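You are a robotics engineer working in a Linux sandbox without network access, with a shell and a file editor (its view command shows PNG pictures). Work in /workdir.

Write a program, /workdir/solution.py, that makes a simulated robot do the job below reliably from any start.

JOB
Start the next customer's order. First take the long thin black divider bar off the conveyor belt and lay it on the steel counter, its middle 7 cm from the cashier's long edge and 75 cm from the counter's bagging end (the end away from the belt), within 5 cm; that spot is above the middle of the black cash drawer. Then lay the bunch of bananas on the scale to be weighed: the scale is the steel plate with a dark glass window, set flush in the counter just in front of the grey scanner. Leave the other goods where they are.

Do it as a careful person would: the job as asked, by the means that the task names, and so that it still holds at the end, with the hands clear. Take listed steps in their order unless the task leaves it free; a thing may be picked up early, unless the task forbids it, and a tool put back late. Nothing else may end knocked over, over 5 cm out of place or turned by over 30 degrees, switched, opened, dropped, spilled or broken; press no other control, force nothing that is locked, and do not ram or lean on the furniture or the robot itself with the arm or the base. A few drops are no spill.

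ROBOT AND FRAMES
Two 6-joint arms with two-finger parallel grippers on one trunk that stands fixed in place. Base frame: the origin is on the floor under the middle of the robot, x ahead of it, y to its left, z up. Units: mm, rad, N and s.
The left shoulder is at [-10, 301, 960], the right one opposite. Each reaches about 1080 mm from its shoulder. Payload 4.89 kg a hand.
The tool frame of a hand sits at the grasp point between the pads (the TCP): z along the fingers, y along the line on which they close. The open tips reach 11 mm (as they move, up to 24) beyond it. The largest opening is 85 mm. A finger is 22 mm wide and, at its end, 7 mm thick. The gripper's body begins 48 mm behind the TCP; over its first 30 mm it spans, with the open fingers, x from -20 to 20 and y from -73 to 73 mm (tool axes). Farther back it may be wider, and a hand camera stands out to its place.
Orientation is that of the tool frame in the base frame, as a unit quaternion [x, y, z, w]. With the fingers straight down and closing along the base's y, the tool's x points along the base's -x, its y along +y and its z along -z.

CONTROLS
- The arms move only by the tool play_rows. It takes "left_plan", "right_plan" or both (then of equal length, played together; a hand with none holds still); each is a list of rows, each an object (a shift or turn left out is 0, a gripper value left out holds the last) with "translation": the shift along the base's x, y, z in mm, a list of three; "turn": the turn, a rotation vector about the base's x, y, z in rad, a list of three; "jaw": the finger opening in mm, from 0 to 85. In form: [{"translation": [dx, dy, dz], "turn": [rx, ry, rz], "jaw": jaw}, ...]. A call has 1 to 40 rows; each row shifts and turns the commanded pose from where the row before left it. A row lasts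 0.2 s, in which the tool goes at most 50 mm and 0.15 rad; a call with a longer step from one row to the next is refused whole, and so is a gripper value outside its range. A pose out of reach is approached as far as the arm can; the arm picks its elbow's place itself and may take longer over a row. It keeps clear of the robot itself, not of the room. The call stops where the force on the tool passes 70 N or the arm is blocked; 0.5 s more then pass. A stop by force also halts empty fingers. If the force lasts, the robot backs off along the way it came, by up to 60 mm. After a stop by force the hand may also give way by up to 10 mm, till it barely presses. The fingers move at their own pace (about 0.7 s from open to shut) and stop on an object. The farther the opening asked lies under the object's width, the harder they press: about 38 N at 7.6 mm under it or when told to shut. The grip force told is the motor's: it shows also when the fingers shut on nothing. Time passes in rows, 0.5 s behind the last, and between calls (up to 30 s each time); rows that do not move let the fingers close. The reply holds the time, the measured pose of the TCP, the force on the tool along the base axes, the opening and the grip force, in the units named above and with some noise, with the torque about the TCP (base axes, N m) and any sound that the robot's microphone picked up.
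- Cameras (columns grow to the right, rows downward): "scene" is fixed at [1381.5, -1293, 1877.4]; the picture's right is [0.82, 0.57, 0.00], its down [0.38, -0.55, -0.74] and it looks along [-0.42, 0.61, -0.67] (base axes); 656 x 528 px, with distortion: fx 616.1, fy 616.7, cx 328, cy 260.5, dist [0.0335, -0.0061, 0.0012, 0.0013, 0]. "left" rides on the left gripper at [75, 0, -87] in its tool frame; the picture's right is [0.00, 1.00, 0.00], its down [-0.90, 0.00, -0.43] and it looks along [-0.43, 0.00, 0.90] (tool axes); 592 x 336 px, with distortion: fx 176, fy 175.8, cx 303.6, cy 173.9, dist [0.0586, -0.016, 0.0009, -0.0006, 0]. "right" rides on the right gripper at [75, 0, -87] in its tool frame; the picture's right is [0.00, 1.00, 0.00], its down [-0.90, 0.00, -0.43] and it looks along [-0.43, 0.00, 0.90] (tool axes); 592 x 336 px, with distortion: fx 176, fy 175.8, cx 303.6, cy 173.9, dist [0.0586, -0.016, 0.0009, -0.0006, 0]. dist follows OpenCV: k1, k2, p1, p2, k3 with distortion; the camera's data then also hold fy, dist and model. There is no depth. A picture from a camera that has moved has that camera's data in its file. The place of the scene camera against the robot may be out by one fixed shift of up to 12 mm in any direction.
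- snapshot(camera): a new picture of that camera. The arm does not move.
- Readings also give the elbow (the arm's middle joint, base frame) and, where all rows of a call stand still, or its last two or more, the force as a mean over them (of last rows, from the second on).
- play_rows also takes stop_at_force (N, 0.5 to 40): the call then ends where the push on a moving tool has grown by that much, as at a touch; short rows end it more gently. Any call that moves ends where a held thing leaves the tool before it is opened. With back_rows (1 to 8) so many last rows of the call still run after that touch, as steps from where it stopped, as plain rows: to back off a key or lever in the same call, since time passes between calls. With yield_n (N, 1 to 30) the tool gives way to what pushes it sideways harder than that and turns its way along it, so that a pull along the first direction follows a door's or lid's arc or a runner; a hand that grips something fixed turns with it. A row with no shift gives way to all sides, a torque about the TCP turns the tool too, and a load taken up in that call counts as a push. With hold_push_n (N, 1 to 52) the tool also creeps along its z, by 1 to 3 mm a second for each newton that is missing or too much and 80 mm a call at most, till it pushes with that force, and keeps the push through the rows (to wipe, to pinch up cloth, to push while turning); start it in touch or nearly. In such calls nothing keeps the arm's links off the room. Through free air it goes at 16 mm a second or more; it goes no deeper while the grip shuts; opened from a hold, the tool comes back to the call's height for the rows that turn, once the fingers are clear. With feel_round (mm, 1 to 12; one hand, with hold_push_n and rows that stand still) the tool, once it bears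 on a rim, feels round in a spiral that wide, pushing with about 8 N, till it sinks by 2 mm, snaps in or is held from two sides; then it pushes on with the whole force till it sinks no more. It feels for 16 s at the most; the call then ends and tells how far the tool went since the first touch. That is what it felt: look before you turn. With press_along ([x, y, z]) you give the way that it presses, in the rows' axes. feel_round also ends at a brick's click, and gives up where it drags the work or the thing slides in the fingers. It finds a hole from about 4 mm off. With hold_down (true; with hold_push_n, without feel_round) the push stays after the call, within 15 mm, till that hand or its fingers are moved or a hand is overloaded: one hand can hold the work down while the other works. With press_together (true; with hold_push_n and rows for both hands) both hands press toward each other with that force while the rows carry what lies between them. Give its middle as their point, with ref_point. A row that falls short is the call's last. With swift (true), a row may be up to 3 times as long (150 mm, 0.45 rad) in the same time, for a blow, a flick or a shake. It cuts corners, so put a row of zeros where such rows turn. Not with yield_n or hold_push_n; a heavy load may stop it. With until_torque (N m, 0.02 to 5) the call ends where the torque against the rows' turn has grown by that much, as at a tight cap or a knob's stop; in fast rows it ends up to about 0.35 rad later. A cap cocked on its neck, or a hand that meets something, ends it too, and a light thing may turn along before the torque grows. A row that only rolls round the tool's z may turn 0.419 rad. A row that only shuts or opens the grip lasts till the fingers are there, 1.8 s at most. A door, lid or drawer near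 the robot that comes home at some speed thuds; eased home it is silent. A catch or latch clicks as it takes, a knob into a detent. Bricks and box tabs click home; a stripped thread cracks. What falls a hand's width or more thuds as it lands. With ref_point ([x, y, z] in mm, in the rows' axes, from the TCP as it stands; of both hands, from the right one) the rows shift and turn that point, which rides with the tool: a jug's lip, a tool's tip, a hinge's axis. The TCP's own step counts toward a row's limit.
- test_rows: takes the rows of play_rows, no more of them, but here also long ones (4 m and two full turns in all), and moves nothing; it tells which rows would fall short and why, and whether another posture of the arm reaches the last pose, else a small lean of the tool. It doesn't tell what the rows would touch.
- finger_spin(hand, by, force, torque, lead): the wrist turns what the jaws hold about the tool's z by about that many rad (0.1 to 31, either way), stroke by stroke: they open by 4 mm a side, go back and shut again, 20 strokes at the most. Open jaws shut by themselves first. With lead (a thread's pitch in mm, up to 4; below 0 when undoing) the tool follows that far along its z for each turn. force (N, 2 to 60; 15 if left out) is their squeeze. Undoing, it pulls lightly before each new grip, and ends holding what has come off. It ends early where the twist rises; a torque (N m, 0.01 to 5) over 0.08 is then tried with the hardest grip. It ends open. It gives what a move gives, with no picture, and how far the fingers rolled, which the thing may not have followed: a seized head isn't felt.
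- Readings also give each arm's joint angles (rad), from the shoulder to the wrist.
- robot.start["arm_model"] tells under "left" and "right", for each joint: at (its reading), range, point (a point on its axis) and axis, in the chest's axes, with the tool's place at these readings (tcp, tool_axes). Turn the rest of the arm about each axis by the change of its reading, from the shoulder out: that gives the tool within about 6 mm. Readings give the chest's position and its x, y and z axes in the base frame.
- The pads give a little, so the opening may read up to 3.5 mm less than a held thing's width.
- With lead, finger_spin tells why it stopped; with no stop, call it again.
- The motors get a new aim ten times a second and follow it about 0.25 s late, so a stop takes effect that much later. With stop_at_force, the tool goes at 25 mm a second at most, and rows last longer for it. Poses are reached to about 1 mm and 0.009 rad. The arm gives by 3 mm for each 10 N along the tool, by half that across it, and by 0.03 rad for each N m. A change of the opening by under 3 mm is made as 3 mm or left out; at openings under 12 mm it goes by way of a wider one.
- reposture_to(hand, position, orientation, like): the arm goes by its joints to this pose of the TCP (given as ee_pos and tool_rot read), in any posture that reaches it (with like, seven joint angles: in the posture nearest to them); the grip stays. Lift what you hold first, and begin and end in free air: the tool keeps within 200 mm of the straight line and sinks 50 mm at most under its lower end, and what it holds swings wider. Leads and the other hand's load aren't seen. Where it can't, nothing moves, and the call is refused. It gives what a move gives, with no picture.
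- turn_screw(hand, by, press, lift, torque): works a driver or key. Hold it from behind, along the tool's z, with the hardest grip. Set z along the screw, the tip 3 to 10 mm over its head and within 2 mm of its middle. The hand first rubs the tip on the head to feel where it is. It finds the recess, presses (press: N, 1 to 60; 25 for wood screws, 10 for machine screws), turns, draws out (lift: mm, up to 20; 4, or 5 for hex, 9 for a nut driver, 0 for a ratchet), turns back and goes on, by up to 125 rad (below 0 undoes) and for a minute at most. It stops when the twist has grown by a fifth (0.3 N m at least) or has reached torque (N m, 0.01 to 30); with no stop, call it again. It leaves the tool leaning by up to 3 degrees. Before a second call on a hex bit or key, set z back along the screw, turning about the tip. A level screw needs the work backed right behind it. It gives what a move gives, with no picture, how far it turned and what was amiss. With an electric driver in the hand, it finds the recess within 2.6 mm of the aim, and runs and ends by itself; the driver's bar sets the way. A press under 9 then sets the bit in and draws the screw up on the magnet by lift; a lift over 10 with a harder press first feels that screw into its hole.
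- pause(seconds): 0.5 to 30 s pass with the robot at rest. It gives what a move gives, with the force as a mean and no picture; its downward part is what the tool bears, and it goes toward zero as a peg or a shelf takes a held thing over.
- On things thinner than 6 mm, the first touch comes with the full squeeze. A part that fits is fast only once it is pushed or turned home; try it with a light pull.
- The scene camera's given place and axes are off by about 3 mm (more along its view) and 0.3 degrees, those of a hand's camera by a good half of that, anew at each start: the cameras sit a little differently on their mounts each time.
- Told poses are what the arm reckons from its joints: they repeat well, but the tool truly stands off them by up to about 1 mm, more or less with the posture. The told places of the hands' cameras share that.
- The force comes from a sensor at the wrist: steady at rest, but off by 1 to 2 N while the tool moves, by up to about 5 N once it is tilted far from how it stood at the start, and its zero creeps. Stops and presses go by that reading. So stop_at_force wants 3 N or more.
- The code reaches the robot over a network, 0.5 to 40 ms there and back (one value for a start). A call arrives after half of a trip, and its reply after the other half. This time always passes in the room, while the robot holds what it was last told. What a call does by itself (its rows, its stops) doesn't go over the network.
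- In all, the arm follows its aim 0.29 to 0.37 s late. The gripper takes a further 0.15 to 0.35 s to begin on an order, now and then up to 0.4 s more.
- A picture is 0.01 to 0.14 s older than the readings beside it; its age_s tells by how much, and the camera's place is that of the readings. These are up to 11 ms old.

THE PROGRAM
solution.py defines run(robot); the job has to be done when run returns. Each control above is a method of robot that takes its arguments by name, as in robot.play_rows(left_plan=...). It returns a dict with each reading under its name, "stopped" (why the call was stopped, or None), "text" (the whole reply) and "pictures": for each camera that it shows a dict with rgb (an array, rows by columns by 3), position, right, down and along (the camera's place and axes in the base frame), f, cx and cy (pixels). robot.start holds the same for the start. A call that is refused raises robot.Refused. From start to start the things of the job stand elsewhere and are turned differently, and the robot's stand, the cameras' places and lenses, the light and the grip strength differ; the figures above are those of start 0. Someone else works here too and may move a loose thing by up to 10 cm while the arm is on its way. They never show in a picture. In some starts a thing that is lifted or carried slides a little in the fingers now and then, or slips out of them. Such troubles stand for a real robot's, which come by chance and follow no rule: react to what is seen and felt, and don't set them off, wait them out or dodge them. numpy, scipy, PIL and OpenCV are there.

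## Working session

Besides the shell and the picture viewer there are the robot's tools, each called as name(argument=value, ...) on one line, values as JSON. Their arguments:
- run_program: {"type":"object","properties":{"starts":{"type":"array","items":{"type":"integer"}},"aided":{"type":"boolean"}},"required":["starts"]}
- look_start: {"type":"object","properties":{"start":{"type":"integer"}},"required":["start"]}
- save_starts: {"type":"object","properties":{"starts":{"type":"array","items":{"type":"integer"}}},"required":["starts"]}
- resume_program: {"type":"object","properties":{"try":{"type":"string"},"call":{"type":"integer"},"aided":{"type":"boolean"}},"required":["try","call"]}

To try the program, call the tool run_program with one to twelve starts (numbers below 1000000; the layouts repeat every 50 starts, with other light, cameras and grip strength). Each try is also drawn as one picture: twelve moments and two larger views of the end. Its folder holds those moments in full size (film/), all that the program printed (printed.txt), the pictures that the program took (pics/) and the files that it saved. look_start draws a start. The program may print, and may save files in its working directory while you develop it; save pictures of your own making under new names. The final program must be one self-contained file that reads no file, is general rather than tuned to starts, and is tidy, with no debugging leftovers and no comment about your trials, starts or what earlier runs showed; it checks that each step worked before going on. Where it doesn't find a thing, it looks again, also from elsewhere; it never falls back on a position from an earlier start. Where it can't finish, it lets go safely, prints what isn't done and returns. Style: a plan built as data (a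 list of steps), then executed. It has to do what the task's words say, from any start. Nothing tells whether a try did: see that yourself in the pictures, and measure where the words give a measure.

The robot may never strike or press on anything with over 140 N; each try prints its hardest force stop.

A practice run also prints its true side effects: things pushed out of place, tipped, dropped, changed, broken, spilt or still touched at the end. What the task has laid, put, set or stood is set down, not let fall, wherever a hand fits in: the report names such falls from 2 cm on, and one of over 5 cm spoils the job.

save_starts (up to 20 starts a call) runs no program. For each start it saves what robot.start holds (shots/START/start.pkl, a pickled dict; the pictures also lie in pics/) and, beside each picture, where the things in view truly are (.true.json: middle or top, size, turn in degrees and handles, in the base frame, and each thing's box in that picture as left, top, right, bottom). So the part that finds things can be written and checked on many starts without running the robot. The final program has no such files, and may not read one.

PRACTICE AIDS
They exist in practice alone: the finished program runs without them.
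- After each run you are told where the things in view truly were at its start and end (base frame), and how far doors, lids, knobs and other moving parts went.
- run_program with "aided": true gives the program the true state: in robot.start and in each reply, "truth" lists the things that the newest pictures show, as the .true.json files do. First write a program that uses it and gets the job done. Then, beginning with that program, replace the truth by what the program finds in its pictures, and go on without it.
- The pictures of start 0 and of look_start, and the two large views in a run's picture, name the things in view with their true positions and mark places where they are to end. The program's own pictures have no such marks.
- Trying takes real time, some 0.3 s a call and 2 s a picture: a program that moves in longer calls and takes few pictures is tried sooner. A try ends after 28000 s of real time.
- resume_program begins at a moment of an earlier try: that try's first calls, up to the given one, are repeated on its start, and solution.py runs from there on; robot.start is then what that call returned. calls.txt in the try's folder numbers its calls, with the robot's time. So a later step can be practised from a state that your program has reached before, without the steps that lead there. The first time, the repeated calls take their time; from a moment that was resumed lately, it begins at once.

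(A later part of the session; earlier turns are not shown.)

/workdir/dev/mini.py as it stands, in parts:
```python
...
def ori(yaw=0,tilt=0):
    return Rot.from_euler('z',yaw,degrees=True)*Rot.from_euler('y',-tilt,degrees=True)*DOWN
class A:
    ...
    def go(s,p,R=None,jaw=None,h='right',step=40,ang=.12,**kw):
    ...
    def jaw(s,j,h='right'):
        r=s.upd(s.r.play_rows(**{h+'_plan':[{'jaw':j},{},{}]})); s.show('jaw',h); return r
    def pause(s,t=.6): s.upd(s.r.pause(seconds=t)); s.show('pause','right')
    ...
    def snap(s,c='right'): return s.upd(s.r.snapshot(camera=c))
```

```bash
cd /workdir; for s in 0 4; do grep -v '^go' runs/004_start$s/printed.txt | sed -e "s/ q \[.*//" -e "s/'name': 'bunch of bananas', //" -e "s/'size': \[180.0, 123.0, 66.0\], //" | head -44; done; tail -3 runs/004_start0/calls.txt | cut -c1-300
```

```text
===== 30 21 0 {'centre': [648.0, -257.0, 903.0], 'yaw': -77.0, 'tilt': 0, 'foot_top_z': [870.0, 936.0]}
pause 6.4 [654.9, -286.6, 924.1] F [-0.3, 0.6, 4.5] M [-0.07, 0.29, 0.02] w 85.1 0.3
jaw 8.9 [655.1, -287.0, 933.5] F [-0.7, -1.7, 3.7] M [0.02, 0.09, 0.01] w 0.0 27.6
{'centre': [671.0, -304.0, 902.0], 'yaw': -85.0, 'tilt': 7, 'foot_top_z': [858.0, 946.0]}
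pause 11.2 [655.4, -285.6, 932.1] F [-4.3, 0.6, 27.4] M [0.03, 0.12, -0.01] w 0.0 28.0
{'centre': [671.0, -304.0, 901.0], 'yaw': -86.0, 'tilt': 8, 'foot_top_z': [855.0, 947.0]}
pause 18.2 [654.2, -285.5, 919.1] F [0.1, -0.8, 0.1] M [0.13, 0.02, 0.0] w 0.0 27.3
{'centre': [669.0, -423.0, 899.0], 'yaw': -107.0, 'tilt': 5, 'foot_top_z': [858.0, 941.0]}
pause 21.4 [654.6, -286.2, 894.1] F [0.4, 0.3, 0.9] M [-0.03, 0.08, 0.02] w 0.0 27.2
jaw 23.7 [654.8, -286.2, 893.7] F [0.0, -0.2, 0.9] M [0.04, 0.01, 0.01] w 85.1 0.0
===== 38 21 0 {'centre': [669.0, -423.0, 899.0], 'yaw': -107.0, 'tilt': 5, 'foot_top_z': [858.0, 941.0]}
pause 30.9 [657.6, -459.4, 890.9] F [-0.1, -0.2, 0.6] M [0.03, -0.01, 0.02] w 85.1 0.0
jaw 33.9 [657.4, -460.3, 891.6] F [-2.9, -1.3, 3.9] M [0.07, 0.24, 0.15] w 49.9 37.1
{'centre': [674.0, -417.0, 899.0], 'yaw': -105.0, 'tilt': 5, 'foot_top_z': [858.0, 941.0]}
pause 37.2 [658.0, -458.9, 920.4] F [0.7, -0.2, -5.9] M [-0.23, 0.24, 0.02] w 38.1 33.2
{'centre': [682.0, -407.0, 918.0], 'yaw': -108.0, 'tilt': 15, 'foot_top_z': [860.0, 977.0]}
pause 43.9 [658.3, -460.0, 920.6] F [0.1, -0.4, -5.3] M [-0.21, 0.16, 0.02] w 37.8 31.3
{'centre': [682.0, -408.0, 919.0], 'yaw': -108.0, 'tilt': 15, 'foot_top_z': [862.0, 977.0]}
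pause 47.3 [657.2, -459.1, 894.0] F [0.8, -0.7, -1.3] M [0.15, 0.11, 0.0] w 35.5 31.9
jaw 49.9 [657.5, -459.4, 894.5] F [0.4, -0.8, 0.6] M [0.13, 0.07, -0.01] w 85.1 0.1
===== 48 24 0 {'centre': [681.0, -405.0, 899.0], 'yaw': -107.0, 'tilt': 5, 'foot_top_z': [859.0, 940.0]}
pause 56.2 [667.4, -451.0, 894.0] F [0.4, 0.2, 0.7] M [0.0, 0.07, 0.02] w 85.1 0.1
jaw 58.3 [666.6, -450.7, 894.6] F [-1.2, 0.7, 0.5] M [-0.02, 0.03, 0.09] w 42.2 35.0
{'centre': [687.0, -404.0, 900.0], 'yaw': -105.0, 'tilt': 5, 'foot_top_z': [859.0, 940.0]}
pause 61.7 [667.9, -451.4, 922.1] F [-0.2, -0.4, -5.5] M [-0.18, 0.12, -0.01] w 35.8 37.7
{'centre': [693.0, -401.0, 917.0], 'yaw': -108.0, 'tilt': 16, 'foot_top_z': [858.0, 977.0]}
pause 68.0 [666.0, -451.1, 924.7] F [1.0, -0.9, -5.2] M [-0.15, 0.28, 0.01] w 34.6 38.2
{'centre': [692.0, -400.0, 921.0], 'yaw': -109.0, 'tilt': 15, 'foot_top_z': [863.0, 979.0]}
pause 71.1 [666.8, -450.9, 904.6] F [-0.2, 0.4, -5.3] M [-0.33, 0.12, 0.0] w 33.6 37.6
jaw 73.4 [667.2, -451.2, 904.9] F [0.5, 0.1, 0.2] M [-0.01, 0.08, 0.0] w 84.8 0.0
===== 30 21 68 {'centre': [690.0, -403.0, 899.0], 'yaw': -108.0, 'tilt': 5, 'foot_top_z': [859.0, 940.0]}
pause 79.6 [680.5, -431.4, 891.2] F [0.5, 0.3, 1.3] M [-0.05, 0.07, 0.02] w 84.8 0.1
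jaw 81.3 [680.3, -431.4, 891.2] F [-0.9, 0.6, 0.9] M [-0.06, 0.06, 0.05] w 67.8 0.8
{'centre': [692.0, -402.0, 899.0], 'yaw': -107.0, 'tilt': 5, 'foot_top_z': [859.0, 940.0]}
pause 84.0 [680.1, -431.4, 920.1] F [-0.1, 0.0, -0.1] M [0.01, 0.0, -0.02] w 67.8 0.1
{'centre': [692.0, -402.0, 899.0], 'yaw': -107.0, 'tilt': 5, 'foot_top_z': [859.0, 940.0]}
pause 90.5 [680.4, -431.1, 921.0] F [0.2, -0.4, 0.0] M [0.07, 0.02, 0.0] w 67.8 0.0
{'centre': [691.0, -403.0, 899.0], 'yaw': -98.0, 'tilt': 5, 'foot_top_z': [859.0, 940.0]}
pause 93.6 [680.1, -431.4, 900.1] F [-0.4, 0.6, -0.2] M [-0.08, -0.06, -0.01] w 67.8 0.2
jaw 95.3 [680.1, -431.4, 900.1] F [-0.2, 0.4, -0.1] M [-0.07, -0.03, 0.0] w 84.8 0.0
===== 72 45 0 {'centre': [692.0, -403.0, 899.0], 'yaw': -99.0, 'tilt': 5, 'foot_top_z': [859.0, 940.0]}
pause 101.8 [680.8, -474.2, 914.5] F [0.0, 0.4, 0.4] M [-0.01, 0.01, 0.0] w 84.8 0.0
jaw 104.1 [680.7, -474.3, 913.8] F [0.0, 0.0, 1.2] M [-0.2, 0.13, 0.04] w 32.3 34.0
{'centre': [694.0, -404.0, 900.0], 'yaw': -95.0, 'tilt': 5, 'foot_top_z': [858.0, 942.0]}
===== 30 21 0 {'centre': [661.0, -225.0, 903.0], 'yaw': -4.0, 'tilt': 0, 'foot_top_z': [870.0, 936.0]}
pause 8.4 [691.4, -226.5, 891.3] F [-0.1, 0.1, 0.3] M [0.02, -0.04, -0.01] w 85.3 0.0
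jaw 10.7 [691.6, -226.9, 892.8] F [1.1, -1.5, 0.6] M [-0.06, -0.3, -0.01] w 33.8 30.9
{'centre': [625.0, -220.0, 904.0], 'yaw': -5.0, 'tilt': 2, 'foot_top_z': [868.0, 940.0]}
pause 13.3 [691.1, -226.2, 918.9] F [-0.5, -0.1, -6.3] M [-0.05, -0.48, 0.01] w 28.8 19.8
{'centre': [621.0, -216.0, 948.0], 'yaw': -12.0, 'tilt': 19, 'foot_top_z': [881.0, 1015.0]}
pause 19.9 [690.9, -227.2, 920.6] F [0.0, 0.4, -5.5] M [-0.1, -0.42, 0.0] w 27.4 19.7
{'centre': [620.0, -216.0, 952.0], 'yaw': -13.0, 'tilt': 24, 'foot_top_z': [878.0, 1026.0]}
pause 22.9 [691.4, -226.7, 891.1] F [-0.3, -1.4, 2.0] M [-0.19, -0.44, 0.01] w 27.7 20.5
jaw 25.4 [691.3, -226.4, 891.3] F [0.2, 0.9, 0.3] M [-0.09, 0.0, 0.01] w 85.3 0.0
===== 38 21 0 {'centre': [621.0, -231.0, 903.0], 'yaw': 7.0, 'tilt': 0, 'foot_top_z': [869.0, 937.0]}
pause 31.5 [658.4, -226.3, 890.3] F [0.1, -0.2, 0.2] M [0.02, 0.0, 0.0] w 85.3 0.0
jaw 34.1 [659.4, -226.9, 892.2] F [-0.4, -0.6, 4.8] M [0.01, -0.31, 0.02] w 36.4 29.6
{'centre': [595.0, -232.0, 903.0], 'yaw': 5.0, 'tilt': 4, 'foot_top_z': [863.0, 943.0]}
pause 36.7 [658.8, -226.2, 918.5] F [0.1, 0.1, -5.5] M [-0.03, -0.33, 0.03] w 33.1 31.8
{'centre': [594.0, -233.0, 923.0], 'yaw': 7.0, 'tilt': 5, 'foot_top_z': [882.0, 965.0]}
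pause 43.2 [658.0, -225.8, 921.0] F [0.2, -0.4, -5.5] M [0.08, -0.33, 0.0] w 30.2 31.5
{'centre': [594.0, -232.0, 926.0], 'yaw': 7.0, 'tilt': 5, 'foot_top_z': [884.0, 967.0]}
pause 46.4 [659.4, -226.6, 897.2] F [-0.4, 0.0, -5.8] M [0.03, -0.45, 0.01] w 24.5 30.1
jaw 48.6 [659.0, -226.6, 897.1] F [-0.1, 0.3, 0.3] M [-0.04, -0.03, -0.01] w 85.3 0.1
===== 48 24 0 {'centre': [584.0, -231.0, 903.0], 'yaw': 2.0, 'tilt': 0, 'foot_top_z': [870.0, 937.0]}
pause 54.5 [631.8, -229.4, 894.0] F [0.0, -0.1, 0.3] M [0.01, -0.02, -0.02] w 85.3 0.1
jaw 57.1 [632.6, -229.9, 895.5] F [2.4, 0.9, 2.8] M [-0.11, 0.01, -0.01] w 41.0 28.0
{'centre': [581.0, -232.0, 904.0], 'yaw': 5.0, 'tilt': 3, 'foot_top_z': [865.0, 942.0]}
pause 60.2 [630.9, -229.1, 922.4] F [0.0, 0.3, -5.8] M [-0.02, -0.3, -0.02] w 36.4 29.2
{'centre': [574.0, -230.0, 922.0], 'yaw': 3.0, 'tilt': 12, 'foot_top_z': [870.0, 974.0]}
pause 66.8 [632.0, -229.6, 923.6] F [0.3, 0.1, -5.2] M [-0.01, -0.3, -0.01] w 33.5 29.6
{'centre': [572.0, -229.0, 925.0], 'yaw': 1.0, 'tilt': 9, 'foot_top_z': [878.0, 973.0]}
pause 70.0 [632.3, -229.3, 896.7] F [-0.1, 0.5, -5.5] M [-0.05, -0.37, 0.01] w 31.0 28.6
jaw 72.0 [631.7, -229.5, 896.5] F [-0.2, 0.4, 0.0] M [-0.03, -0.03, -0.02] w 85.3 0.1
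===== 30 21 68 {'centre': [567.0, -228.0, 903.0], 'yaw': 2.0, 'tilt': 4, 'foot_top_z': [862.0, 944.0]}
pause 78.0 [597.1, -227.1, 890.9] F [0.0, 0.5, 0.5] M [-0.06, 0.0, 0.0] w 85.3 0.2
jaw 79.6 [597.2, -227.1, 890.9] F [-0.3, 0.3, 0.5] M [-0.03, -0.05, 0.0] w 68.4 0.1
{'centre': [567.0, -228.0, 903.0], 'yaw': 2.0, 'tilt': 4, 'foot_top_z': [862.0, 944.0]}
pause 82.1 [596.5, -227.2, 920.8] F [0.1, 0.0, -0.7] M [0.01, 0.01, -0.01] w 68.4 0.1
{'centre': [567.0, -228.0, 903.0], 'yaw': 2.0, 'tilt': 4, 'foot_top_z': [862.0, 944.0]}
pause 88.8 [597.0, -227.6, 920.1] F [-0.2, 0.2, 0.3] M [-0.04, -0.07, -0.01] w 66.2 0.3
{'centre': [536.0, -256.0, 903.0], 'yaw': 17.0, 'tilt': 4, 'foot_top_z': [863.0, 943.0]}
pause 91.8 [596.7, -226.8, 887.8] F [-0.2, 0.4, 0.7] M [-0.05, -0.02, 0.01] w 66.2 0.1
jaw 93.6 [596.7, -226.8, 887.8] F [-0.3, 0.3, 0.5] M [-0.04, -0.05, 0.01] w 85.3 0.0
===== 72 45 0 {'centre': [536.0, -255.0, 903.0], 'yaw': 20.0, 'tilt': 0, 'foot_top_z': [870.0, 937.0]}
pause 100.0 [604.1, -230.4, 914.6] F [0.2, 0.2, 0.7] M [-0.03, 0.0, 0.02] w 85.3 0.1
jaw 102.2 [603.7, -230.4, 915.0] F [2.4, 0.2, 0.9] M [-0.18, -0.12, 0.1] w 23.0 31.1
{'centre': [536.0, -253.0, 903.0], 'yaw': 18.0, 'tilt': 2, 'foot_top_z': [867.0, 940.0]}
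88 118.9 s play_rows
89 120.2 s play_rows
90 120.2 s snapshot
```

View /workdir/runs/004_start0/film.png

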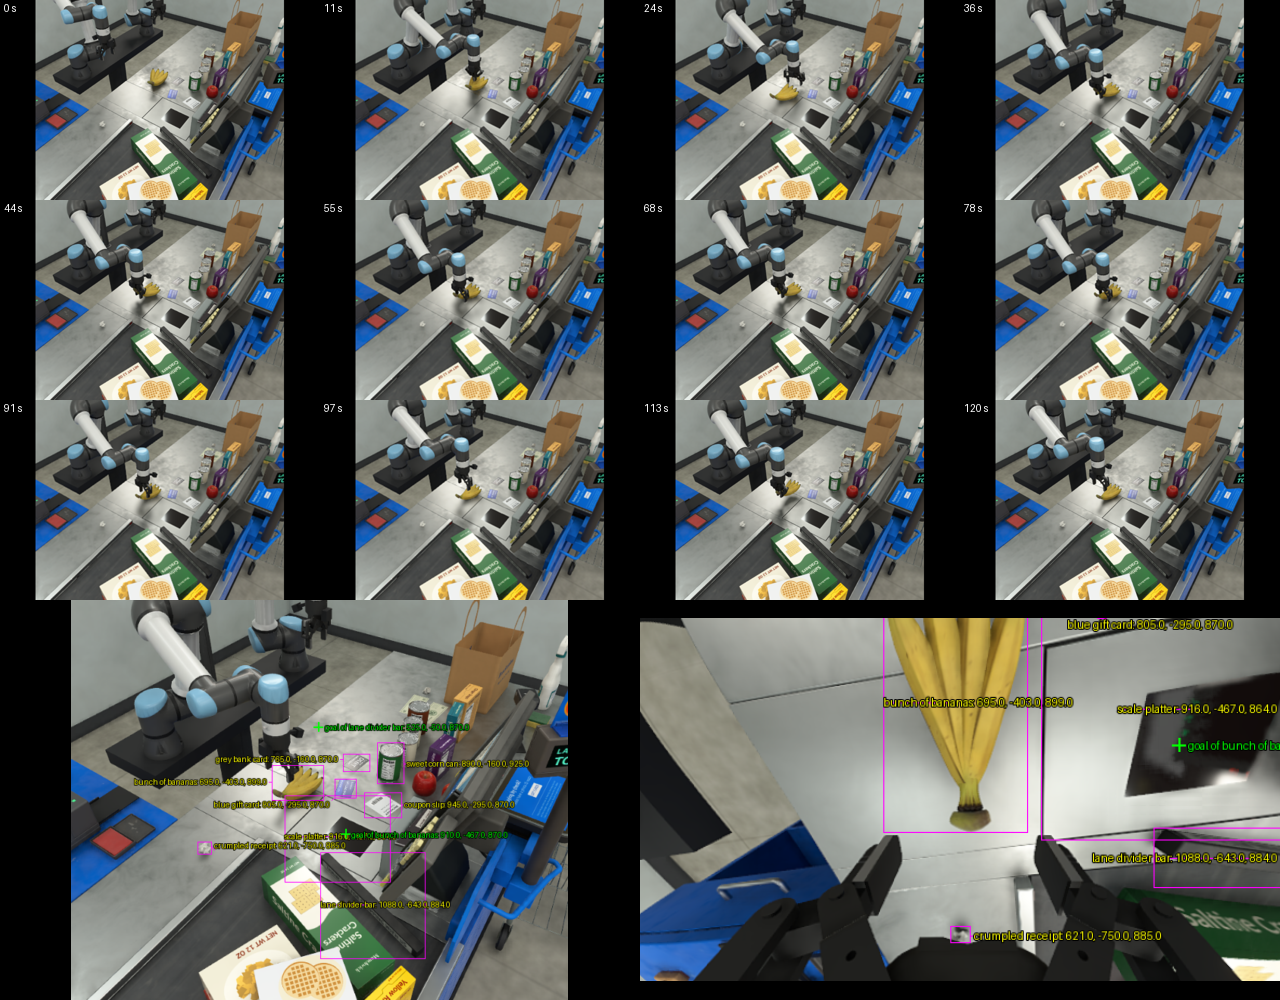

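```bash
cd /workdir; cat dev/mini.py > solution.py; cat >> solution.py <<'E'
def run(robot):
    a=A(robot); T=a.T
    uu,z,j={-4:(72,45,0),-1:(76,50,0),-107:(72,45,19),-89:(66,40,0)}[int(T['bunch of bananas']['yaw'])]
    for k in range(2):
        B=T['bunch of bananas']; b=np.array(B['centre']); yb=B['yaw']; b[2]=870
        print('=====',uu,z,j,B)
        u=np.array([np.cos(np.radians(yb)),np.sin(np.radians(yb)),0])
        g=b+u*uu+[0,0,z]
        a.go(g+[0,0,70],ori(yb),jaw=70); a.snap()
    a.go(g,ori(yb),stop_at_force=6); a.pause(); a.snap()
    a.jaw(j); a.snap(); print(T['bunch of bananas'])
    a.go(g+[0,0,30],step=8); a.pause(); a.snap(); print(T['bunch of bananas'])
    a.go(g+[0,-150,30],step=25); a.go(g+[0,0,30],step=25); a.pause(2); a.snap('scene'); print(T['bunch of bananas'])
    a.go(g,step=5); a.pause(); a.jaw(70)
    a.go(g+[0,0,90]); a.snap()
E
```

```text
(no output)
```

run_program(starts=[4,1,2,3], aided=true)

```text
start 4: the program ran to its end; ended at 29 s after 21 calls; force stops 0; side effects: bananas broken; picture: runs/005_start4/film.png
truly, at the start (base frame, mm): lane divider bar middle [1088.0, -593.0, 884.0], turned 162.0 degrees; front strip top [585.0, 0.0, 870.0], turned -90.0 degrees; bunch of bananas middle [661.0, -225.0, 903.0], turned -4.0 degrees; scale top [910.0, -417.0, 870.0], turned -90.0 degrees; grey bank card middle [765.0, -110.0, 870.0], turned -96.0 degrees; cash drawer middle [577.0, 6.0, 752.0], slid to 0.0 (shut 0.0, open 310.0); tomato soup can middle [870.0, 90.0, 920.0], turned -65.0 degrees; baked beans can middle [850.0, 180.0, 925.0], turned -90.0 degrees; tomato soup can middle [900.0, -10.0, 920.0], turned -110.0 degrees; sweet corn can middle [890.0, -110.0, 925.0], turned -85.0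 degrees; belt switch middle [471.0, -418.0, 764.0], turned to -12.0 degrees (shut -12.0, open 12.0); lane light switch middle [471.0, -504.0, 766.0], turned to 12.0 degrees (shut -12.0, open 12.0); till power switch middle [471.0, -332.0, 766.0], turned to 12.0 degrees (shut -12.0, open 12.0); blue gift card middle [805.0, -245.0, 870.0], turned -70.0 degrees; crumpled receipt middle [621.0, -700.0, 885.0], turned -90.0 degrees; ink pad middle [385.0, -790.0, 878.0], turned 0.0 degrees
truly, at the end (base frame, mm): lane divider bar middle [1088.0, -593.0, 884.0], turned 162.0 degrees; front strip top [585.0, 0.0, 870.0], turned -90.0 degrees; bunch of bananas middle [661.0, -221.0, 903.0], turned -7.0 degrees; scale top [910.0, -417.0, 870.0], turned -90.0 degrees; blue gift card middle [805.0, -245.0, 870.0], turned -70.0 degrees; grey bank card middle [765.0, -110.0, 870.0], turned -96.0 degrees; sweet corn can middle [890.0, -110.0, 925.0], turned -85.0 degrees; coupon slip middle [945.0, -245.0, 870.0], its own corners [[911.0, -198.0, 870.0], [895.0, -274.0, 870.0], [978.0, -292.0, 870.0], [995.0, -216.0, 870.0]], 100% lying open; tomato soup can middle [900.0, -10.0, 920.0], turned -110.0 degrees; scale platter middle [916.0, -418.0, 864.0], slid to 0.0 (shut 0.0, open 8.0); apple middle [1020.0, -115.0, 903.0], turned -90.0 degrees; tomato soup can middle [870.0, 90.0, 920.0], turned -65.0 degrees; raisin box middle [1020.0, -10.0, 935.0], turned -96.0 degrees; baked beans can middle [850.0, 180.0, 925.0], turned -90.0 degrees; apple middle [1120.0, -115.0, 903.0], turned -20.0 degrees; macaroni box middle [1000.0, 120.0, 960.0], turned -82.0 degrees
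truly, parts that move: cash drawer slides from 0 (shut) to 310 (open) mm: 0 at the start, 0 to 0 on the way, 0 at the end; belt switch turns from -12 (shut) to 12 (open) degrees: -12 at the start, -12 to -12 on the way, -12 at the end; lane light switch turns from -12 (shut) to 12 (open) degrees: 12 at the start, 12 to 12 on the way, 12 at the end; till power switch turns from -12 (shut) to 12 (open) degrees: 12 at the start, 12 to 12 on the way, 12 at the end; scale platter slides from 0 (shut) to 8 (open) mm: 0 at the start, 0 to 0 on the way, 0 at the end
0.0, 1.326, 1.838, 1.569, 0.152] None []
===== 72 45 0 {'name': 'bunch of bananas', 'centre': [661.0, -225.0, 903.0], 'size': [180.0, 123.0, 66.0], 'yaw': -4.0, 'tilt': 0, 'foot_top_z': [870.0, 936.0]}
go 5.3 [732.2, -229.4, 984.2] F [-0.1, -0.5, 0.4] M [0.09, -0.03, 0.0] w 70.6 0.0 q [0.084, 0.511, 0.0, 1.328, 1.84, 1.569, 0.152] None []
go 8.7 [733.1, -229.6, 915.4] F [-0.4, 0.0, 0.2] M [0.0, -0.06, -0.01] w 70.6 0.1 q [0.082, 0.569, 0.0, 1.424, 1.993, 1.569, 0.152] None []
pause 9.8 [733.0, -229.6, 915.5] F [-0.3, 0.4, 0.1] M [-0.05, -0.05, -0.02] w 70.6 0.1 q [0.082, 0.569, 0.0, 1.424, 1.993, 1.569, 0.152] None []
jaw 11.8 [733.7, -230.4, 916.2] F [2.3, -0.7, 1.6] M [-0.29, 0.01, 0.11] w 25.9 30.9 q [0.086, 0.569, 0.0, 1.421, 1.991, 1.581, 0.152] None []
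{'name': 'bunch of bananas', 'centre': [662.0, -225.0, 903.0], 'size': [180.0, 123.0, 66.0], 'yaw': -5.0, 'tilt': 2, 'foot_top_z': [867.0, 939.0]}
go 13.3 [732.9, -229.8, 944.3] F [-0.4, 0.6, -5.7] M [-0.16, -0.44, 0.0] w 24.8 31.6 q [0.084, 0.541, 0.0, 1.389, 1.932, 1.574, 0.154] None []
pause 14.4 [733.0, -229.7, 943.9] F [0.0, 0.7, -5.7] M [-0.15, -0.39, -0.02] w 24.8 30.3 q [0.086, 0.543, 0.0, 1.386, 1.929, 1.578, 0.155] None []
{'name': 'bunch of bananas', 'centre': [662.0, -223.0, 930.0], 'size': [180.0, 123.0, 66.0], 'yaw': -5.0, 'tilt': 1, 'foot_top_z': [895.0, 964.0]}
go 16.6 [732.9, -380.1, 945.8] F [-0.1, 0.4, -5.4] M [-0.09, -0.38, 0.01] w 25.2 31.7 q [-0.138, 0.482, 0.0, 1.478, 1.965, 1.578, -0.072] None []
go 18.6 [732.6, -230.2, 945.1] F [-0.4, -0.3, -6.1] M [0.0, -0.47, 0.0] w 24.8 31.5 q [0.084, 0.539, 0.0, 1.389, 1.932, 1.576, 0.152] None []
pause 21.1 [732.9, -230.2, 945.4] F [-0.1, -0.2, -5.7] M [0.0, -0.43, 0.0] w 24.8 31.5 q [0.084, 0.541, 0.0, 1.388, 1.93, 1.576, 0.152] None []
{'name': 'bunch of bananas', 'centre': [663.0, -224.0, 921.0], 'size': [180.0, 123.0, 66.0], 'yaw': -5.0, 'tilt': 3, 'foot_top_z': [882.0, 961.0]}
go 23.1 [733.7, -230.0, 919.0] F [3.2, 1.0, 3.4] M [-0.17, 0.05, -0.01] w 23.8 31.5 q [0.084, 0.571, 0.0, 1.408, 1.972, 1.578, 0.152] None []
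pause 24.2 [733.7, -230.0, 919.1] F [3.5, 1.0, 3.5] M [-0.19, 0.08, 0.0] w 22.7 31.2 q [0.084, 0.571, 0.0, 1.408, 1.97, 1.578, 0.152] None []
jaw 27.6 [733.6, -230.8, 922.0] F [-0.3, 0.1, 0.0] M [0.01, -0.05, -0.01] w 69.8 0.1 q [0.082, 0.572, 0.0, 1.393, 1.943, 1.574, 0.15] None []
go 28.8 [732.1, -229.5, 997.8] F [0.2, 0.0, -0.1] M [-0.01, 0.02, -0.01] w 69.8 0.0 q [0.086, 0.503, 0.0, 1.307, 1.812, 1.578, 0.154] None []

start 1: the program ran to its end; ended at 27 s after 21 calls; force stops 0; side effects: bananas broken; picture: runs/005_start1/film.png
truly, at the start (base frame, mm): lane divider bar middle [1088.0, -593.0, 884.0], turned 162.0 degrees; front strip top [585.0, 0.0, 870.0], turned -90.0 degrees; bunch of bananas middle [672.0, -227.0, 903.0], turned -1.0 degrees; scale top [910.0, -417.0, 870.0], turned -90.0 degrees; crumpled receipt middle [621.0, -700.0, 885.0], turned -90.0 degrees; lane light switch middle [471.0, -504.0, 766.0], turned to 12.0 degrees (shut -12.0, open 12.0); belt switch middle [471.0, -418.0, 764.0], turned to -12.0 degrees (shut -12.0, open 12.0); cash drawer middle [577.0, 6.0, 752.0], slid to 0.0 (shut 0.0, open 310.0); ink pad middle [385.0, -790.0, 878.0], turned 0.0 degrees; grey bank card middle [765.0, -110.0, 870.0], turned -96.0 degrees; till power switch middle [471.0, -332.0, 766.0], turned to 12.0 degrees (shut -12.0, open 12.0); scale platter middle [916.0, -418.0, 864.0], slid to 0.0 (shut 0.0, open 8.0); blue gift card middle [805.0, -245.0, 870.0], turned -70.0 degrees
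truly, at the end (base frame, mm): lane divider bar middle [1088.0, -593.0, 884.0], turned 162.0 degrees; front strip top [585.0, 0.0, 870.0], turned -90.0 degrees; bunch of bananas middle [673.0, -228.0, 903.0], turned 0.0 degrees; scale top [910.0, -417.0, 870.0], turned -90.0 degrees; blue gift card middle [805.0, -245.0, 870.0], turned -70.0 degrees; grey bank card middle [765.0, -110.0, 870.0], turned -96.0 degrees; sweet corn can middle [890.0, -110.0, 925.0], turned -85.0 degrees; coupon slip middle [945.0, -245.0, 870.0], its own corners [[911.0, -198.0, 870.0], [895.0, -274.0, 870.0], [978.0, -292.0, 870.0], [995.0, -216.0, 870.0]], 100% lying open; tomato soup can middle [900.0, -10.0, 920.0], turned -110.0 degrees; scale platter middle [916.0, -418.0, 864.0], slid to 0.0 (shut 0.0, open 8.0); apple middle [1020.0, -115.0, 903.0], turned -90.0 degrees; tomato soup can middle [870.0, 90.0, 920.0], turned -65.0 degrees; raisin box middle [1020.0, -10.0, 935.0], turned -96.0 degrees; till power switch middle [471.0, -332.0, 766.0], turned to 12.0 degrees (shut -12.0, open 12.0); cash drawer middle [577.0, 6.0, 752.0], slid to 0.0 (shut 0.0, open 310.0); belt switch middle [471.0, -418.0, 764.0], turned to -12.0 degrees (shut -12.0, open 12.0)
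truly, parts that move: lane light switch turns from -12 (shut) to 12 (open) degrees: 12 at the start, 12 to 12 on the way, 12 at the end; belt switch turns from -12 (shut) to 12 (open) degrees: -12 at the start, -12 to -12 on the way, -12 at the end; cash drawer slides from 0 (shut) to 310 (open) mm: 0 at the start, 0 to 0 on the way, 0 at the end; till power switch turns from -12 (shut) to 12 (open) degrees: 12 at the start, 12 to 12 on the way, 12 at the end; scale platter slides from 0 (shut) to 8 (open) mm: 0 at the start, 0 to 0 on the way, 0 at the end
6, 0.0, 1.262, 1.808, 1.574, 0.101] None []
===== 76 50 0 {'name': 'bunch of bananas', 'centre': [672.0, -227.0, 903.0], 'size': [180.0, 123.0, 66.0], 'yaw': -1.0, 'tilt': 0, 'foot_top_z': [870.0, 936.0]}
go 3.8 [748.2, -228.0, 989.4] F [0.0, -0.1, 0.0] M [0.0, 0.0, 0.01] w 70.5 0.2 q [0.082, 0.546, 0.0, 1.258, 1.803, 1.567, 0.101] None []
go 7.2 [748.0, -228.4, 920.8] F [-0.1, 0.4, 0.8] M [-0.07, -0.01, 0.01] w 70.5 0.0 q [0.082, 0.599, 0.0, 1.361, 1.957, 1.567, 0.101] None []
pause 8.3 [748.0, -228.6, 921.0] F [0.2, 0.4, 0.6] M [-0.07, 0.03, 0.01] w 70.5 0.0 q [0.08, 0.597, 0.0, 1.361, 1.957, 1.567, 0.101] None []
jaw 10.8 [748.2, -228.9, 921.3] F [1.4, 0.5, 1.2] M [-0.12, 0.06, -0.01] w 37.3 25.8 q [0.084, 0.597, 0.0, 1.361, 1.958, 1.576, 0.103] None []
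{'name': 'bunch of bananas', 'centre': [673.0, -227.0, 903.0], 'size': [180.0, 123.0, 66.0], 'yaw': -1.0, 'tilt': 1, 'foot_top_z': [868.0, 938.0]}
go 13.0 [748.0, -228.2, 949.6] F [-0.2, 0.1, -5.5] M [-0.04, -0.42, 0.0] w 33.5 29.8 q [0.086, 0.571, 0.0, 1.328, 1.902, 1.576, 0.103] None []
pause 14.1 [747.8, -228.6, 949.3] F [0.1, 0.3, -5.2] M [-0.06, -0.36, 0.0] w 32.1 30.9 q [0.082, 0.569, 0.0, 1.332, 1.904, 1.571, 0.101] None []
{'name': 'bunch of bananas', 'centre': [677.0, -226.0, 918.0], 'size': [180.0, 123.0, 66.0], 'yaw': -1.0, 'tilt': 9, 'foot_top_z': [871.0, 966.0]}
go 16.1 [747.4, -378.3, 950.8] F [-0.1, 0.4, -2.7] M [-0.04, -0.04, 0.0] w 31.3 30.7 q [-0.134, 0.513, 0.0, 1.415, 1.929, 1.573, -0.115] None []
go 18.0 [748.2, -228.5, 950.3] F [0.3, -2.0, -1.1] M [-0.1, -0.12, 0.13] w 29.7 32.5 q [0.082, 0.574, 0.0, 1.318, 1.888, 1.569, 0.094] None []
pause 20.5 [748.2, -228.5, 950.3] F [0.6, -1.6, 1.0] M [-0.09, -0.05, 0.13] w 30.0 32.6 q [0.082, 0.574, 0.0, 1.319, 1.888, 1.567, 0.094] None []
{'name': 'bunch of bananas', 'centre': [687.0, -230.0, 907.0], 'size': [180.0, 123.0, 66.0], 'yaw': 3.0, 'tilt': 17, 'foot_top_z': [848.0, 966.0]}
go 22.6 [749.0, -228.4, 921.4] F [2.6, 0.7, 2.5] M [-0.18, -0.09, 0.04] w 30.0 31.2 q [0.082, 0.599, 0.0, 1.358, 1.957, 1.569, 0.098] None []
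pause 23.7 [748.9, -228.4, 921.4] F [2.1, 0.3, 2.8] M [-0.14, -0.12, 0.04] w 30.0 31.2 q [0.082, 0.599, 0.0, 1.358, 1.957, 1.569, 0.098] None []
jaw 26.0 [748.8, -228.3, 921.5] F [-0.1, -0.1, 0.0] M [0.0, -0.03, 0.01] w 69.9 0.1 q [0.084, 0.597, 0.0, 1.361, 1.96, 1.571, 0.099] None []
go 27.2 [747.2, -227.8, 1008.3] F [-0.2, 0.3, -0.2] M [-0.05, -0.04, 0.0] w 69.9 0.0 q [0.084, 0.532, 0.0, 1.236, 1.77, 1.571, 0.099] None []

start 2: the program ran to its end; ended at 28 s after 21 calls; force stops 0; side effects: bananas broken; picture: runs/005_start2/film.png
truly, at the start (base frame, mm): lane divider bar middle [988.0, -593.0, 884.0], turned 162.0 degrees; front strip top [485.0, 0.0, 870.0], turned -90.0 degrees; bunch of bananas middle [542.0, -204.0, 903.0], turned -107.0 degrees; scale top [810.0, -417.0, 870.0], turned -90.0 degrees; grey bank card middle [665.0, -110.0, 870.0], turned -96.0 degrees; tomato soup can middle [770.0, 90.0, 920.0], turned -65.0 degrees; baked beans can middle [750.0, 180.0, 925.0], turned -90.0 degrees; crumpled receipt middle [521.0, -700.0, 885.0], turned -90.0 degrees; tomato soup can middle [800.0, -10.0, 920.0], turned -110.0 degrees; sweet corn can middle [790.0, -110.0, 925.0], turned -85.0 degrees; blue gift card middle [705.0, -245.0, 870.0], turned -70.0 degrees; twenty dollar bill middle [665.0, 350.0, 870.0], its own corners [[627.0, 426.0, 870.0], [638.0, 270.0, 870.0], [703.0, 274.0, 870.0], [692.0, 430.0, 870.0]], 100% lying open; scale platter middle [816.0, -417.0, 864.0], slid to 0.0 (shut 0.0, open 8.0)
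truly, at the end (base frame, mm): lane divider bar middle [988.0, -593.0, 884.0], turned 162.0 degrees; front strip top [485.0, 0.0, 870.0], turned -90.0 degrees; bunch of bananas middle [546.0, -203.0, 903.0], turned -110.0 degrees; scale top [810.0, -417.0, 870.0], turned -90.0 degrees; blue gift card middle [705.0, -245.0, 870.0], turned -70.0 degrees; grey bank card middle [665.0, -110.0, 870.0], turned -96.0 degrees; sweet corn can middle [790.0, -110.0, 925.0], turned -85.0 degrees; coupon slip middle [845.0, -245.0, 870.0], its own corners [[812.0, -198.0, 870.0], [795.0, -274.0, 870.0], [878.0, -292.0, 870.0], [895.0, -216.0, 870.0]], 100% lying open; scale platter middle [816.0, -417.0, 864.0], slid to 0.0 (shut 0.0, open 8.0); tomato soup can middle [770.0, 90.0, 920.0], turned -65.0 degrees; baked beans can middle [750.0, 180.0, 925.0], turned -90.0 degrees; tomato soup can middle [800.0, -10.0, 920.0], turned -110.0 degrees; twenty dollar bill middle [665.0, 350.0, 870.0], its own corners [[627.0, 426.0, 870.0], [638.0, 270.0, 870.0], [703.0, 274.0, 870.0], [692.0, 430.0, 870.0]], 100% lying open; apple middle [920.0, -115.0, 903.0], turned -90.0 degrees; crumpled receipt middle [521.0, -700.0, 885.0], turned -90.0 degrees
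truly, parts that move: scale platter slides from 0 (shut) to 8 (open) mm: 0 at the start, 0 to 0 on the way, 0 at the end
.984, 1.574, 1.894] None []
===== 72 45 19 {'name': 'bunch of bananas', 'centre': [542.0, -204.0, 903.0], 'size': [180.0, 123.0, 66.0], 'yaw': -107.0, 'tilt': 0, 'foot_top_z': [870.0, 936.0]}
go 4.8 [521.5, -273.0, 985.1] F [0.4, -0.5, -0.3] M [0.08, 0.03, 0.01] w 70.3 0.1 q [0.03, 0.016, 0.0, 1.969, 1.984, 1.573, 1.901] None []
go 8.3 [520.1, -272.5, 915.4] F [0.4, -0.3, 0.1] M [0.06, 0.06, 0.02] w 70.3 0.1 q [0.026, 0.101, 0.0, 2.082, 2.185, 1.564, 1.892] None []
pause 9.4 [520.1, -272.5, 915.3] F [1.0, -0.3, 0.0] M [0.06, 0.14, 0.02] w 70.3 0.0 q [0.026, 0.101, 0.0, 2.082, 2.185, 1.564, 1.892] None []
jaw 11.5 [519.8, -272.8, 915.4] F [-0.8, -1.3, 0.4] M [-0.05, 0.28, 0.1] w 27.5 32.2 q [0.026, 0.103, 0.0, 2.079, 2.176, 1.564, 1.888] None []
{'name': 'bunch of bananas', 'centre': [542.0, -205.0, 903.0], 'size': [180.0, 123.0, 66.0], 'yaw': -108.0, 'tilt': 1, 'foot_top_z': [868.0, 939.0]}
go 13.9 [521.3, -273.2, 944.3] F [0.4, -0.2, -5.8] M [-0.34, 0.18, -0.02] w 26.5 34.4 q [0.026, 0.063, 0.0, 2.035, 2.098, 1.569, 1.894] None []
pause 15.0 [521.3, -273.2, 944.3] F [0.7, -0.2, -5.9] M [-0.34, 0.23, -0.02] w 26.0 34.1 q [0.026, 0.063, 0.0, 2.037, 2.098, 1.569, 1.894] None []
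{'name': 'bunch of bananas', 'centre': [544.0, -206.0, 931.0], 'size': [180.0, 123.0, 66.0], 'yaw': -108.0, 'tilt': 1, 'foot_top_z': [896.0, 966.0]}
go 16.9 [520.6, -422.6, 945.2] F [-0.1, -0.3, -6.2] M [-0.33, 0.13, 0.0] w 26.0 32.7 q [-0.302, 0.007, 0.0, 2.093, 2.096, 1.569, 1.564] None []
go 18.8 [521.5, -272.3, 944.9] F [0.5, -0.4, -5.9] M [-0.31, 0.19, -0.01] w 26.0 33.5 q [0.028, 0.063, 0.0, 2.033, 2.094, 1.569, 1.894] None []
pause 21.3 [521.5, -272.7, 945.0] F [0.8, -0.4, -5.8] M [-0.33, 0.22, -0.02] w 25.6 31.6 q [0.028, 0.063, 0.0, 2.033, 2.094, 1.569, 1.894] None []
{'name': 'bunch of bananas', 'centre': [545.0, -205.0, 931.0], 'size': [180.0, 123.0, 66.0], 'yaw': -108.0, 'tilt': 1, 'foot_top_z': [897.0, 966.0]}
go 23.4 [520.6, -272.5, 916.7] F [0.4, -0.4, -0.7] M [-0.06, 0.26, 0.03] w 25.2 30.3 q [0.023, 0.099, 0.0, 2.079, 2.178, 1.56, 1.888] None []
pause 24.5 [520.5, -272.7, 916.5] F [0.4, -0.4, -0.7] M [-0.05, 0.24, 0.03] w 25.2 30.9 q [0.021, 0.099, 0.0, 2.082, 2.182, 1.557, 1.887] None []
jaw 27.0 [520.6, -272.8, 916.2] F [0.4, -0.5, 0.1] M [0.07, 0.06, 0.0] w 69.5 0.0 q [0.021, 0.099, 0.0, 2.082, 2.183, 1.557, 1.887] None []
go 28.2 [521.0, -272.2, 1003.7] F [0.5, -0.4, -0.4] M [0.07, 0.06, -0.01] w 69.9 0.0 q [0.026, -0.003, 0.0, 1.937, 1.932, 1.564, 1.892] None []

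start 3: the program ran to its end; ended at 29 s after 21 calls; force stops 0; side effects: none; picture: runs/005_start3/film.png
truly, at the start (base frame, mm): lane divider bar middle [1038.0, -593.0, 884.0], turned 162.0 degrees; front strip top [535.0, 0.0, 870.0], turned -90.0 degrees; bunch of bananas middle [595.0, -188.0, 903.0], turned -89.0 degrees; scale top [860.0, -417.0, 870.0], turned -90.0 degrees; belt switch middle [421.0, -418.0, 764.0], turned to -12.0 degrees (shut -12.0, open 12.0); lane light switch middle [421.0, -504.0, 766.0], turned to 12.0 degrees (shut -12.0, open 12.0); till power switch middle [421.0, -332.0, 766.0], turned to 12.0 degrees (shut -12.0, open 12.0); crumpled receipt middle [571.0, -700.0, 885.0], turned -90.0 degrees; grey bank card middle [715.0, -110.0, 870.0], turned -96.0 degrees; cash drawer middle [527.0, 6.0, 752.0], slid to 0.0 (shut 0.0, open 310.0); tomato soup can middle [820.0, 90.0, 920.0], turned -65.0 degrees; baked beans can middle [800.0, 180.0, 925.0], turned -90.0 degrees
truly, at the end (base frame, mm): lane divider bar middle [1038.0, -593.0, 884.0], turned 162.0 degrees; front strip top [535.0, 0.0, 870.0], turned -90.0 degrees; bunch of bananas middle [597.0, -182.0, 903.0], turned -91.0 degrees; scale top [860.0, -417.0, 870.0], turned -90.0 degrees; blue gift card middle [755.0, -245.0, 870.0], turned -70.0 degrees; grey bank card middle [715.0, -110.0, 870.0], turned -96.0 degrees; sweet corn can middle [840.0, -110.0, 925.0], turned -85.0 degrees; coupon slip middle [895.0, -245.0, 870.0], its own corners [[861.0, -198.0, 870.0], [845.0, -274.0, 870.0], [928.0, -292.0, 870.0], [945.0, -216.0, 870.0]], 100% lying open; scale platter middle [866.0, -418.0, 864.0], slid to 0.0 (shut 0.0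, open 8.0); tomato soup can middle [850.0, -10.0, 920.0], turned -110.0 degrees; cash drawer middle [527.0, 6.0, 752.0], slid to 0.0 (shut 0.0, open 310.0); lane light switch middle [421.0, -504.0, 766.0], turned to 12.0 degrees (shut -12.0, open 12.0); apple middle [970.0, -115.0, 903.0], turned -90.0 degrees; tomato soup can middle [820.0, 90.0, 920.0], turned -65.0 degrees; baked beans can middle [800.0, 180.0, 925.0], turned -90.0 degrees
truly, parts that move: belt switch turns from -12 (shut) to 12 (open) degrees: -12 at the start, -12 to -12 on the way, -12 at the end; lane light switch turns from -12 (shut) to 12 (open) degrees: 12 at the start, 12 to 12 on the way, 12 at the end; till power switch turns from -12 (shut) to 12 (open) degrees: 12 at the start, 12 to 12 on the way, 12 at the end; cash drawer slides from 0 (shut) to 310 (open) mm: 0 at the start, 0 to 0 on the way, 0 at the end; scale platter slides from 0 (shut) to 8 (open) mm: 0 at the start, 0 to 0 on the way, 0 at the end
204, 0.0, 1.77, 1.969, 1.573, 1.616] None []
===== 66 40 0 {'name': 'bunch of bananas', 'centre': [595.0, -188.0, 903.0], 'size': [180.0, 123.0, 66.0], 'yaw': -89.0, 'tilt': 0, 'foot_top_z': [870.0, 936.0]}
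go 4.2 [596.5, -254.4, 980.3] F [0.0, 0.2, -0.1] M [-0.03, 0.01, 0.02] w 70.4 0.0 q [0.058, 0.201, 0.0, 1.775, 1.979, 1.569, 1.611] None []
go 7.7 [595.9, -253.9, 909.4] F [0.2, 0.0, 0.6] M [0.0, 0.02, 0.01] w 70.4 0.0 q [0.059, 0.281, 0.0, 1.876, 2.159, 1.569, 1.613] None []
pause 8.8 [596.0, -253.9, 909.7] F [0.4, -0.1, 0.7] M [0.01, 0.05, 0.01] w 70.4 0.0 q [0.059, 0.281, 0.0, 1.876, 2.161, 1.569, 1.613] None []
jaw 12.4 [596.3, -253.8, 909.2] F [-0.8, -0.2, -0.3] M [-0.34, -0.02, 0.05] w 27.9 24.6 q [0.065, 0.284, 0.0, 1.873, 2.159, 1.581, 1.616] None []
{'name': 'bunch of bananas', 'centre': [597.0, -183.0, 905.0], 'size': [180.0, 123.0, 66.0], 'yaw': -90.0, 'tilt': 4, 'foot_top_z': [865.0, 945.0]}
go 14.8 [596.4, -254.2, 940.3] F [0.0, 0.0, -6.1] M [-0.41, 0.0, 0.01] w 27.9 24.4 q [0.059, 0.243, 0.0, 1.833, 2.075, 1.571, 1.609] None []
pause 16.0 [596.4, -254.2, 940.3] F [0.2, 0.1, -6.1] M [-0.41, 0.03, 0.0] w 27.9 24.7 q [0.059, 0.243, 0.0, 1.833, 2.075, 1.571, 1.609] None []
{'name': 'bunch of bananas', 'centre': [597.0, -183.0, 937.0], 'size': [180.0, 123.0, 66.0], 'yaw': -90.0, 'tilt': 4, 'foot_top_z': [895.0, 978.0]}
go 17.9 [596.0, -404.0, 941.0] F [0.3, 0.4, -5.6] M [-0.47, 0.06, 0.0] w 27.9 25.3 q [-0.223, 0.187, 0.0, 1.902, 2.089, 1.571, 1.328] None []
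go 19.9 [596.1, -254.0, 939.8] F [0.1, -0.2, -5.6] M [-0.36, 0.01, 0.0] w 27.9 25.7 q [0.059, 0.244, 0.0, 1.834, 2.077, 1.569, 1.609] None []
pause 22.5 [596.0, -254.1, 939.6] F [0.1, -0.2, -5.2] M [-0.38, 0.0, 0.0] w 27.9 25.1 q [0.059, 0.244, 0.0, 1.834, 2.077, 1.571, 1.609] None []
{'name': 'bunch of bananas', 'centre': [596.0, -183.0, 936.0], 'size': [180.0, 123.0, 66.0], 'yaw': -89.0, 'tilt': 5, 'foot_top_z': [895.0, 978.0]}
go 24.4 [596.3, -254.2, 910.0] F [0.4, 0.4, -5.4] M [-0.45, 0.06, 0.01] w 27.9 25.0 q [0.058, 0.281, 0.0, 1.873, 2.154, 1.571, 1.609] None []
pause 25.5 [596.3, -254.2, 910.2] F [0.5, 0.4, -5.2] M [-0.46, 0.06, 0.02] w 27.9 25.1 q [0.058, 0.281, 0.0, 1.873, 2.154, 1.571, 1.609] None []
jaw 27.6 [596.2, -254.1, 910.8] F [0.2, -0.1, 0.0] M [0.03, 0.02, -0.01] w 70.0 0.1 q [0.059, 0.283, 0.0, 1.869, 2.149, 1.571, 1.609] None []
go 28.8 [596.0, -254.1, 999.9] F [0.3, -0.1, -0.7] M [0.01, 0.03, -0.01] w 70.0 0.1 q [0.059, 0.183, 0.0, 1.744, 1.925, 1.571, 1.609] None []
```

```bash
cd /workdir; cat >> dev/mini.py <<'E'
_log=open('log.txt','w')
def print(*a): _log.write(' '.join(str(x) for x in a)+'\n'); _log.flush()
def bb(T,n='bunch of bananas'):
    B=T[n]; print('   TRUE',B['centre'],B['yaw'],'tilt',B['tilt'])
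E
cat dev/mini.py > solution.py; cat >> solution.py <<'E'
def run(robot):
    a=A(robot); T=a.T
    for uu,z,j in {-4:[(28,21,82),(38,21,76),(48,24,64)],-1:[(56,28,58),(62,34,52),(68,40,46),(72,42,46)]}[int(T['bunch of bananas']['yaw'])]:
        for k in range(2):
            B=T['bunch of bananas']; b=np.array(B['centre']); yb=B['yaw']; b[2]=870
            u=np.array([np.cos(np.radians(yb)),np.sin(np.radians(yb)),0])
            g=b+u*uu+[0,0,z]
            a.go(g+[0,0,70],ori(yb),jaw=85); 
            if not k: a.snap()
        print('=====',uu,z,j); bb(T)
        a.go(g,ori(yb),stop_at_force=6); a.pause()
        while j>10:
            r=a.jaw(j); j-=3
            if r['right_grip_force']>14: break
        a.snap(); bb(T)
        a.go(g+[0,0,30],step=5); a.pause(); a.snap(); bb(T)
        a.go(g+[0,-100,30],step=20); a.go(g+[0,0,30],step=20); a.pause(2); a.snap('scene'); bb(T)
        a.go(g,step=5); a.pause(); a.jaw(85)
        a.go(g+[0,0,90]); a.snap()
E
```

```text
(no output)
```

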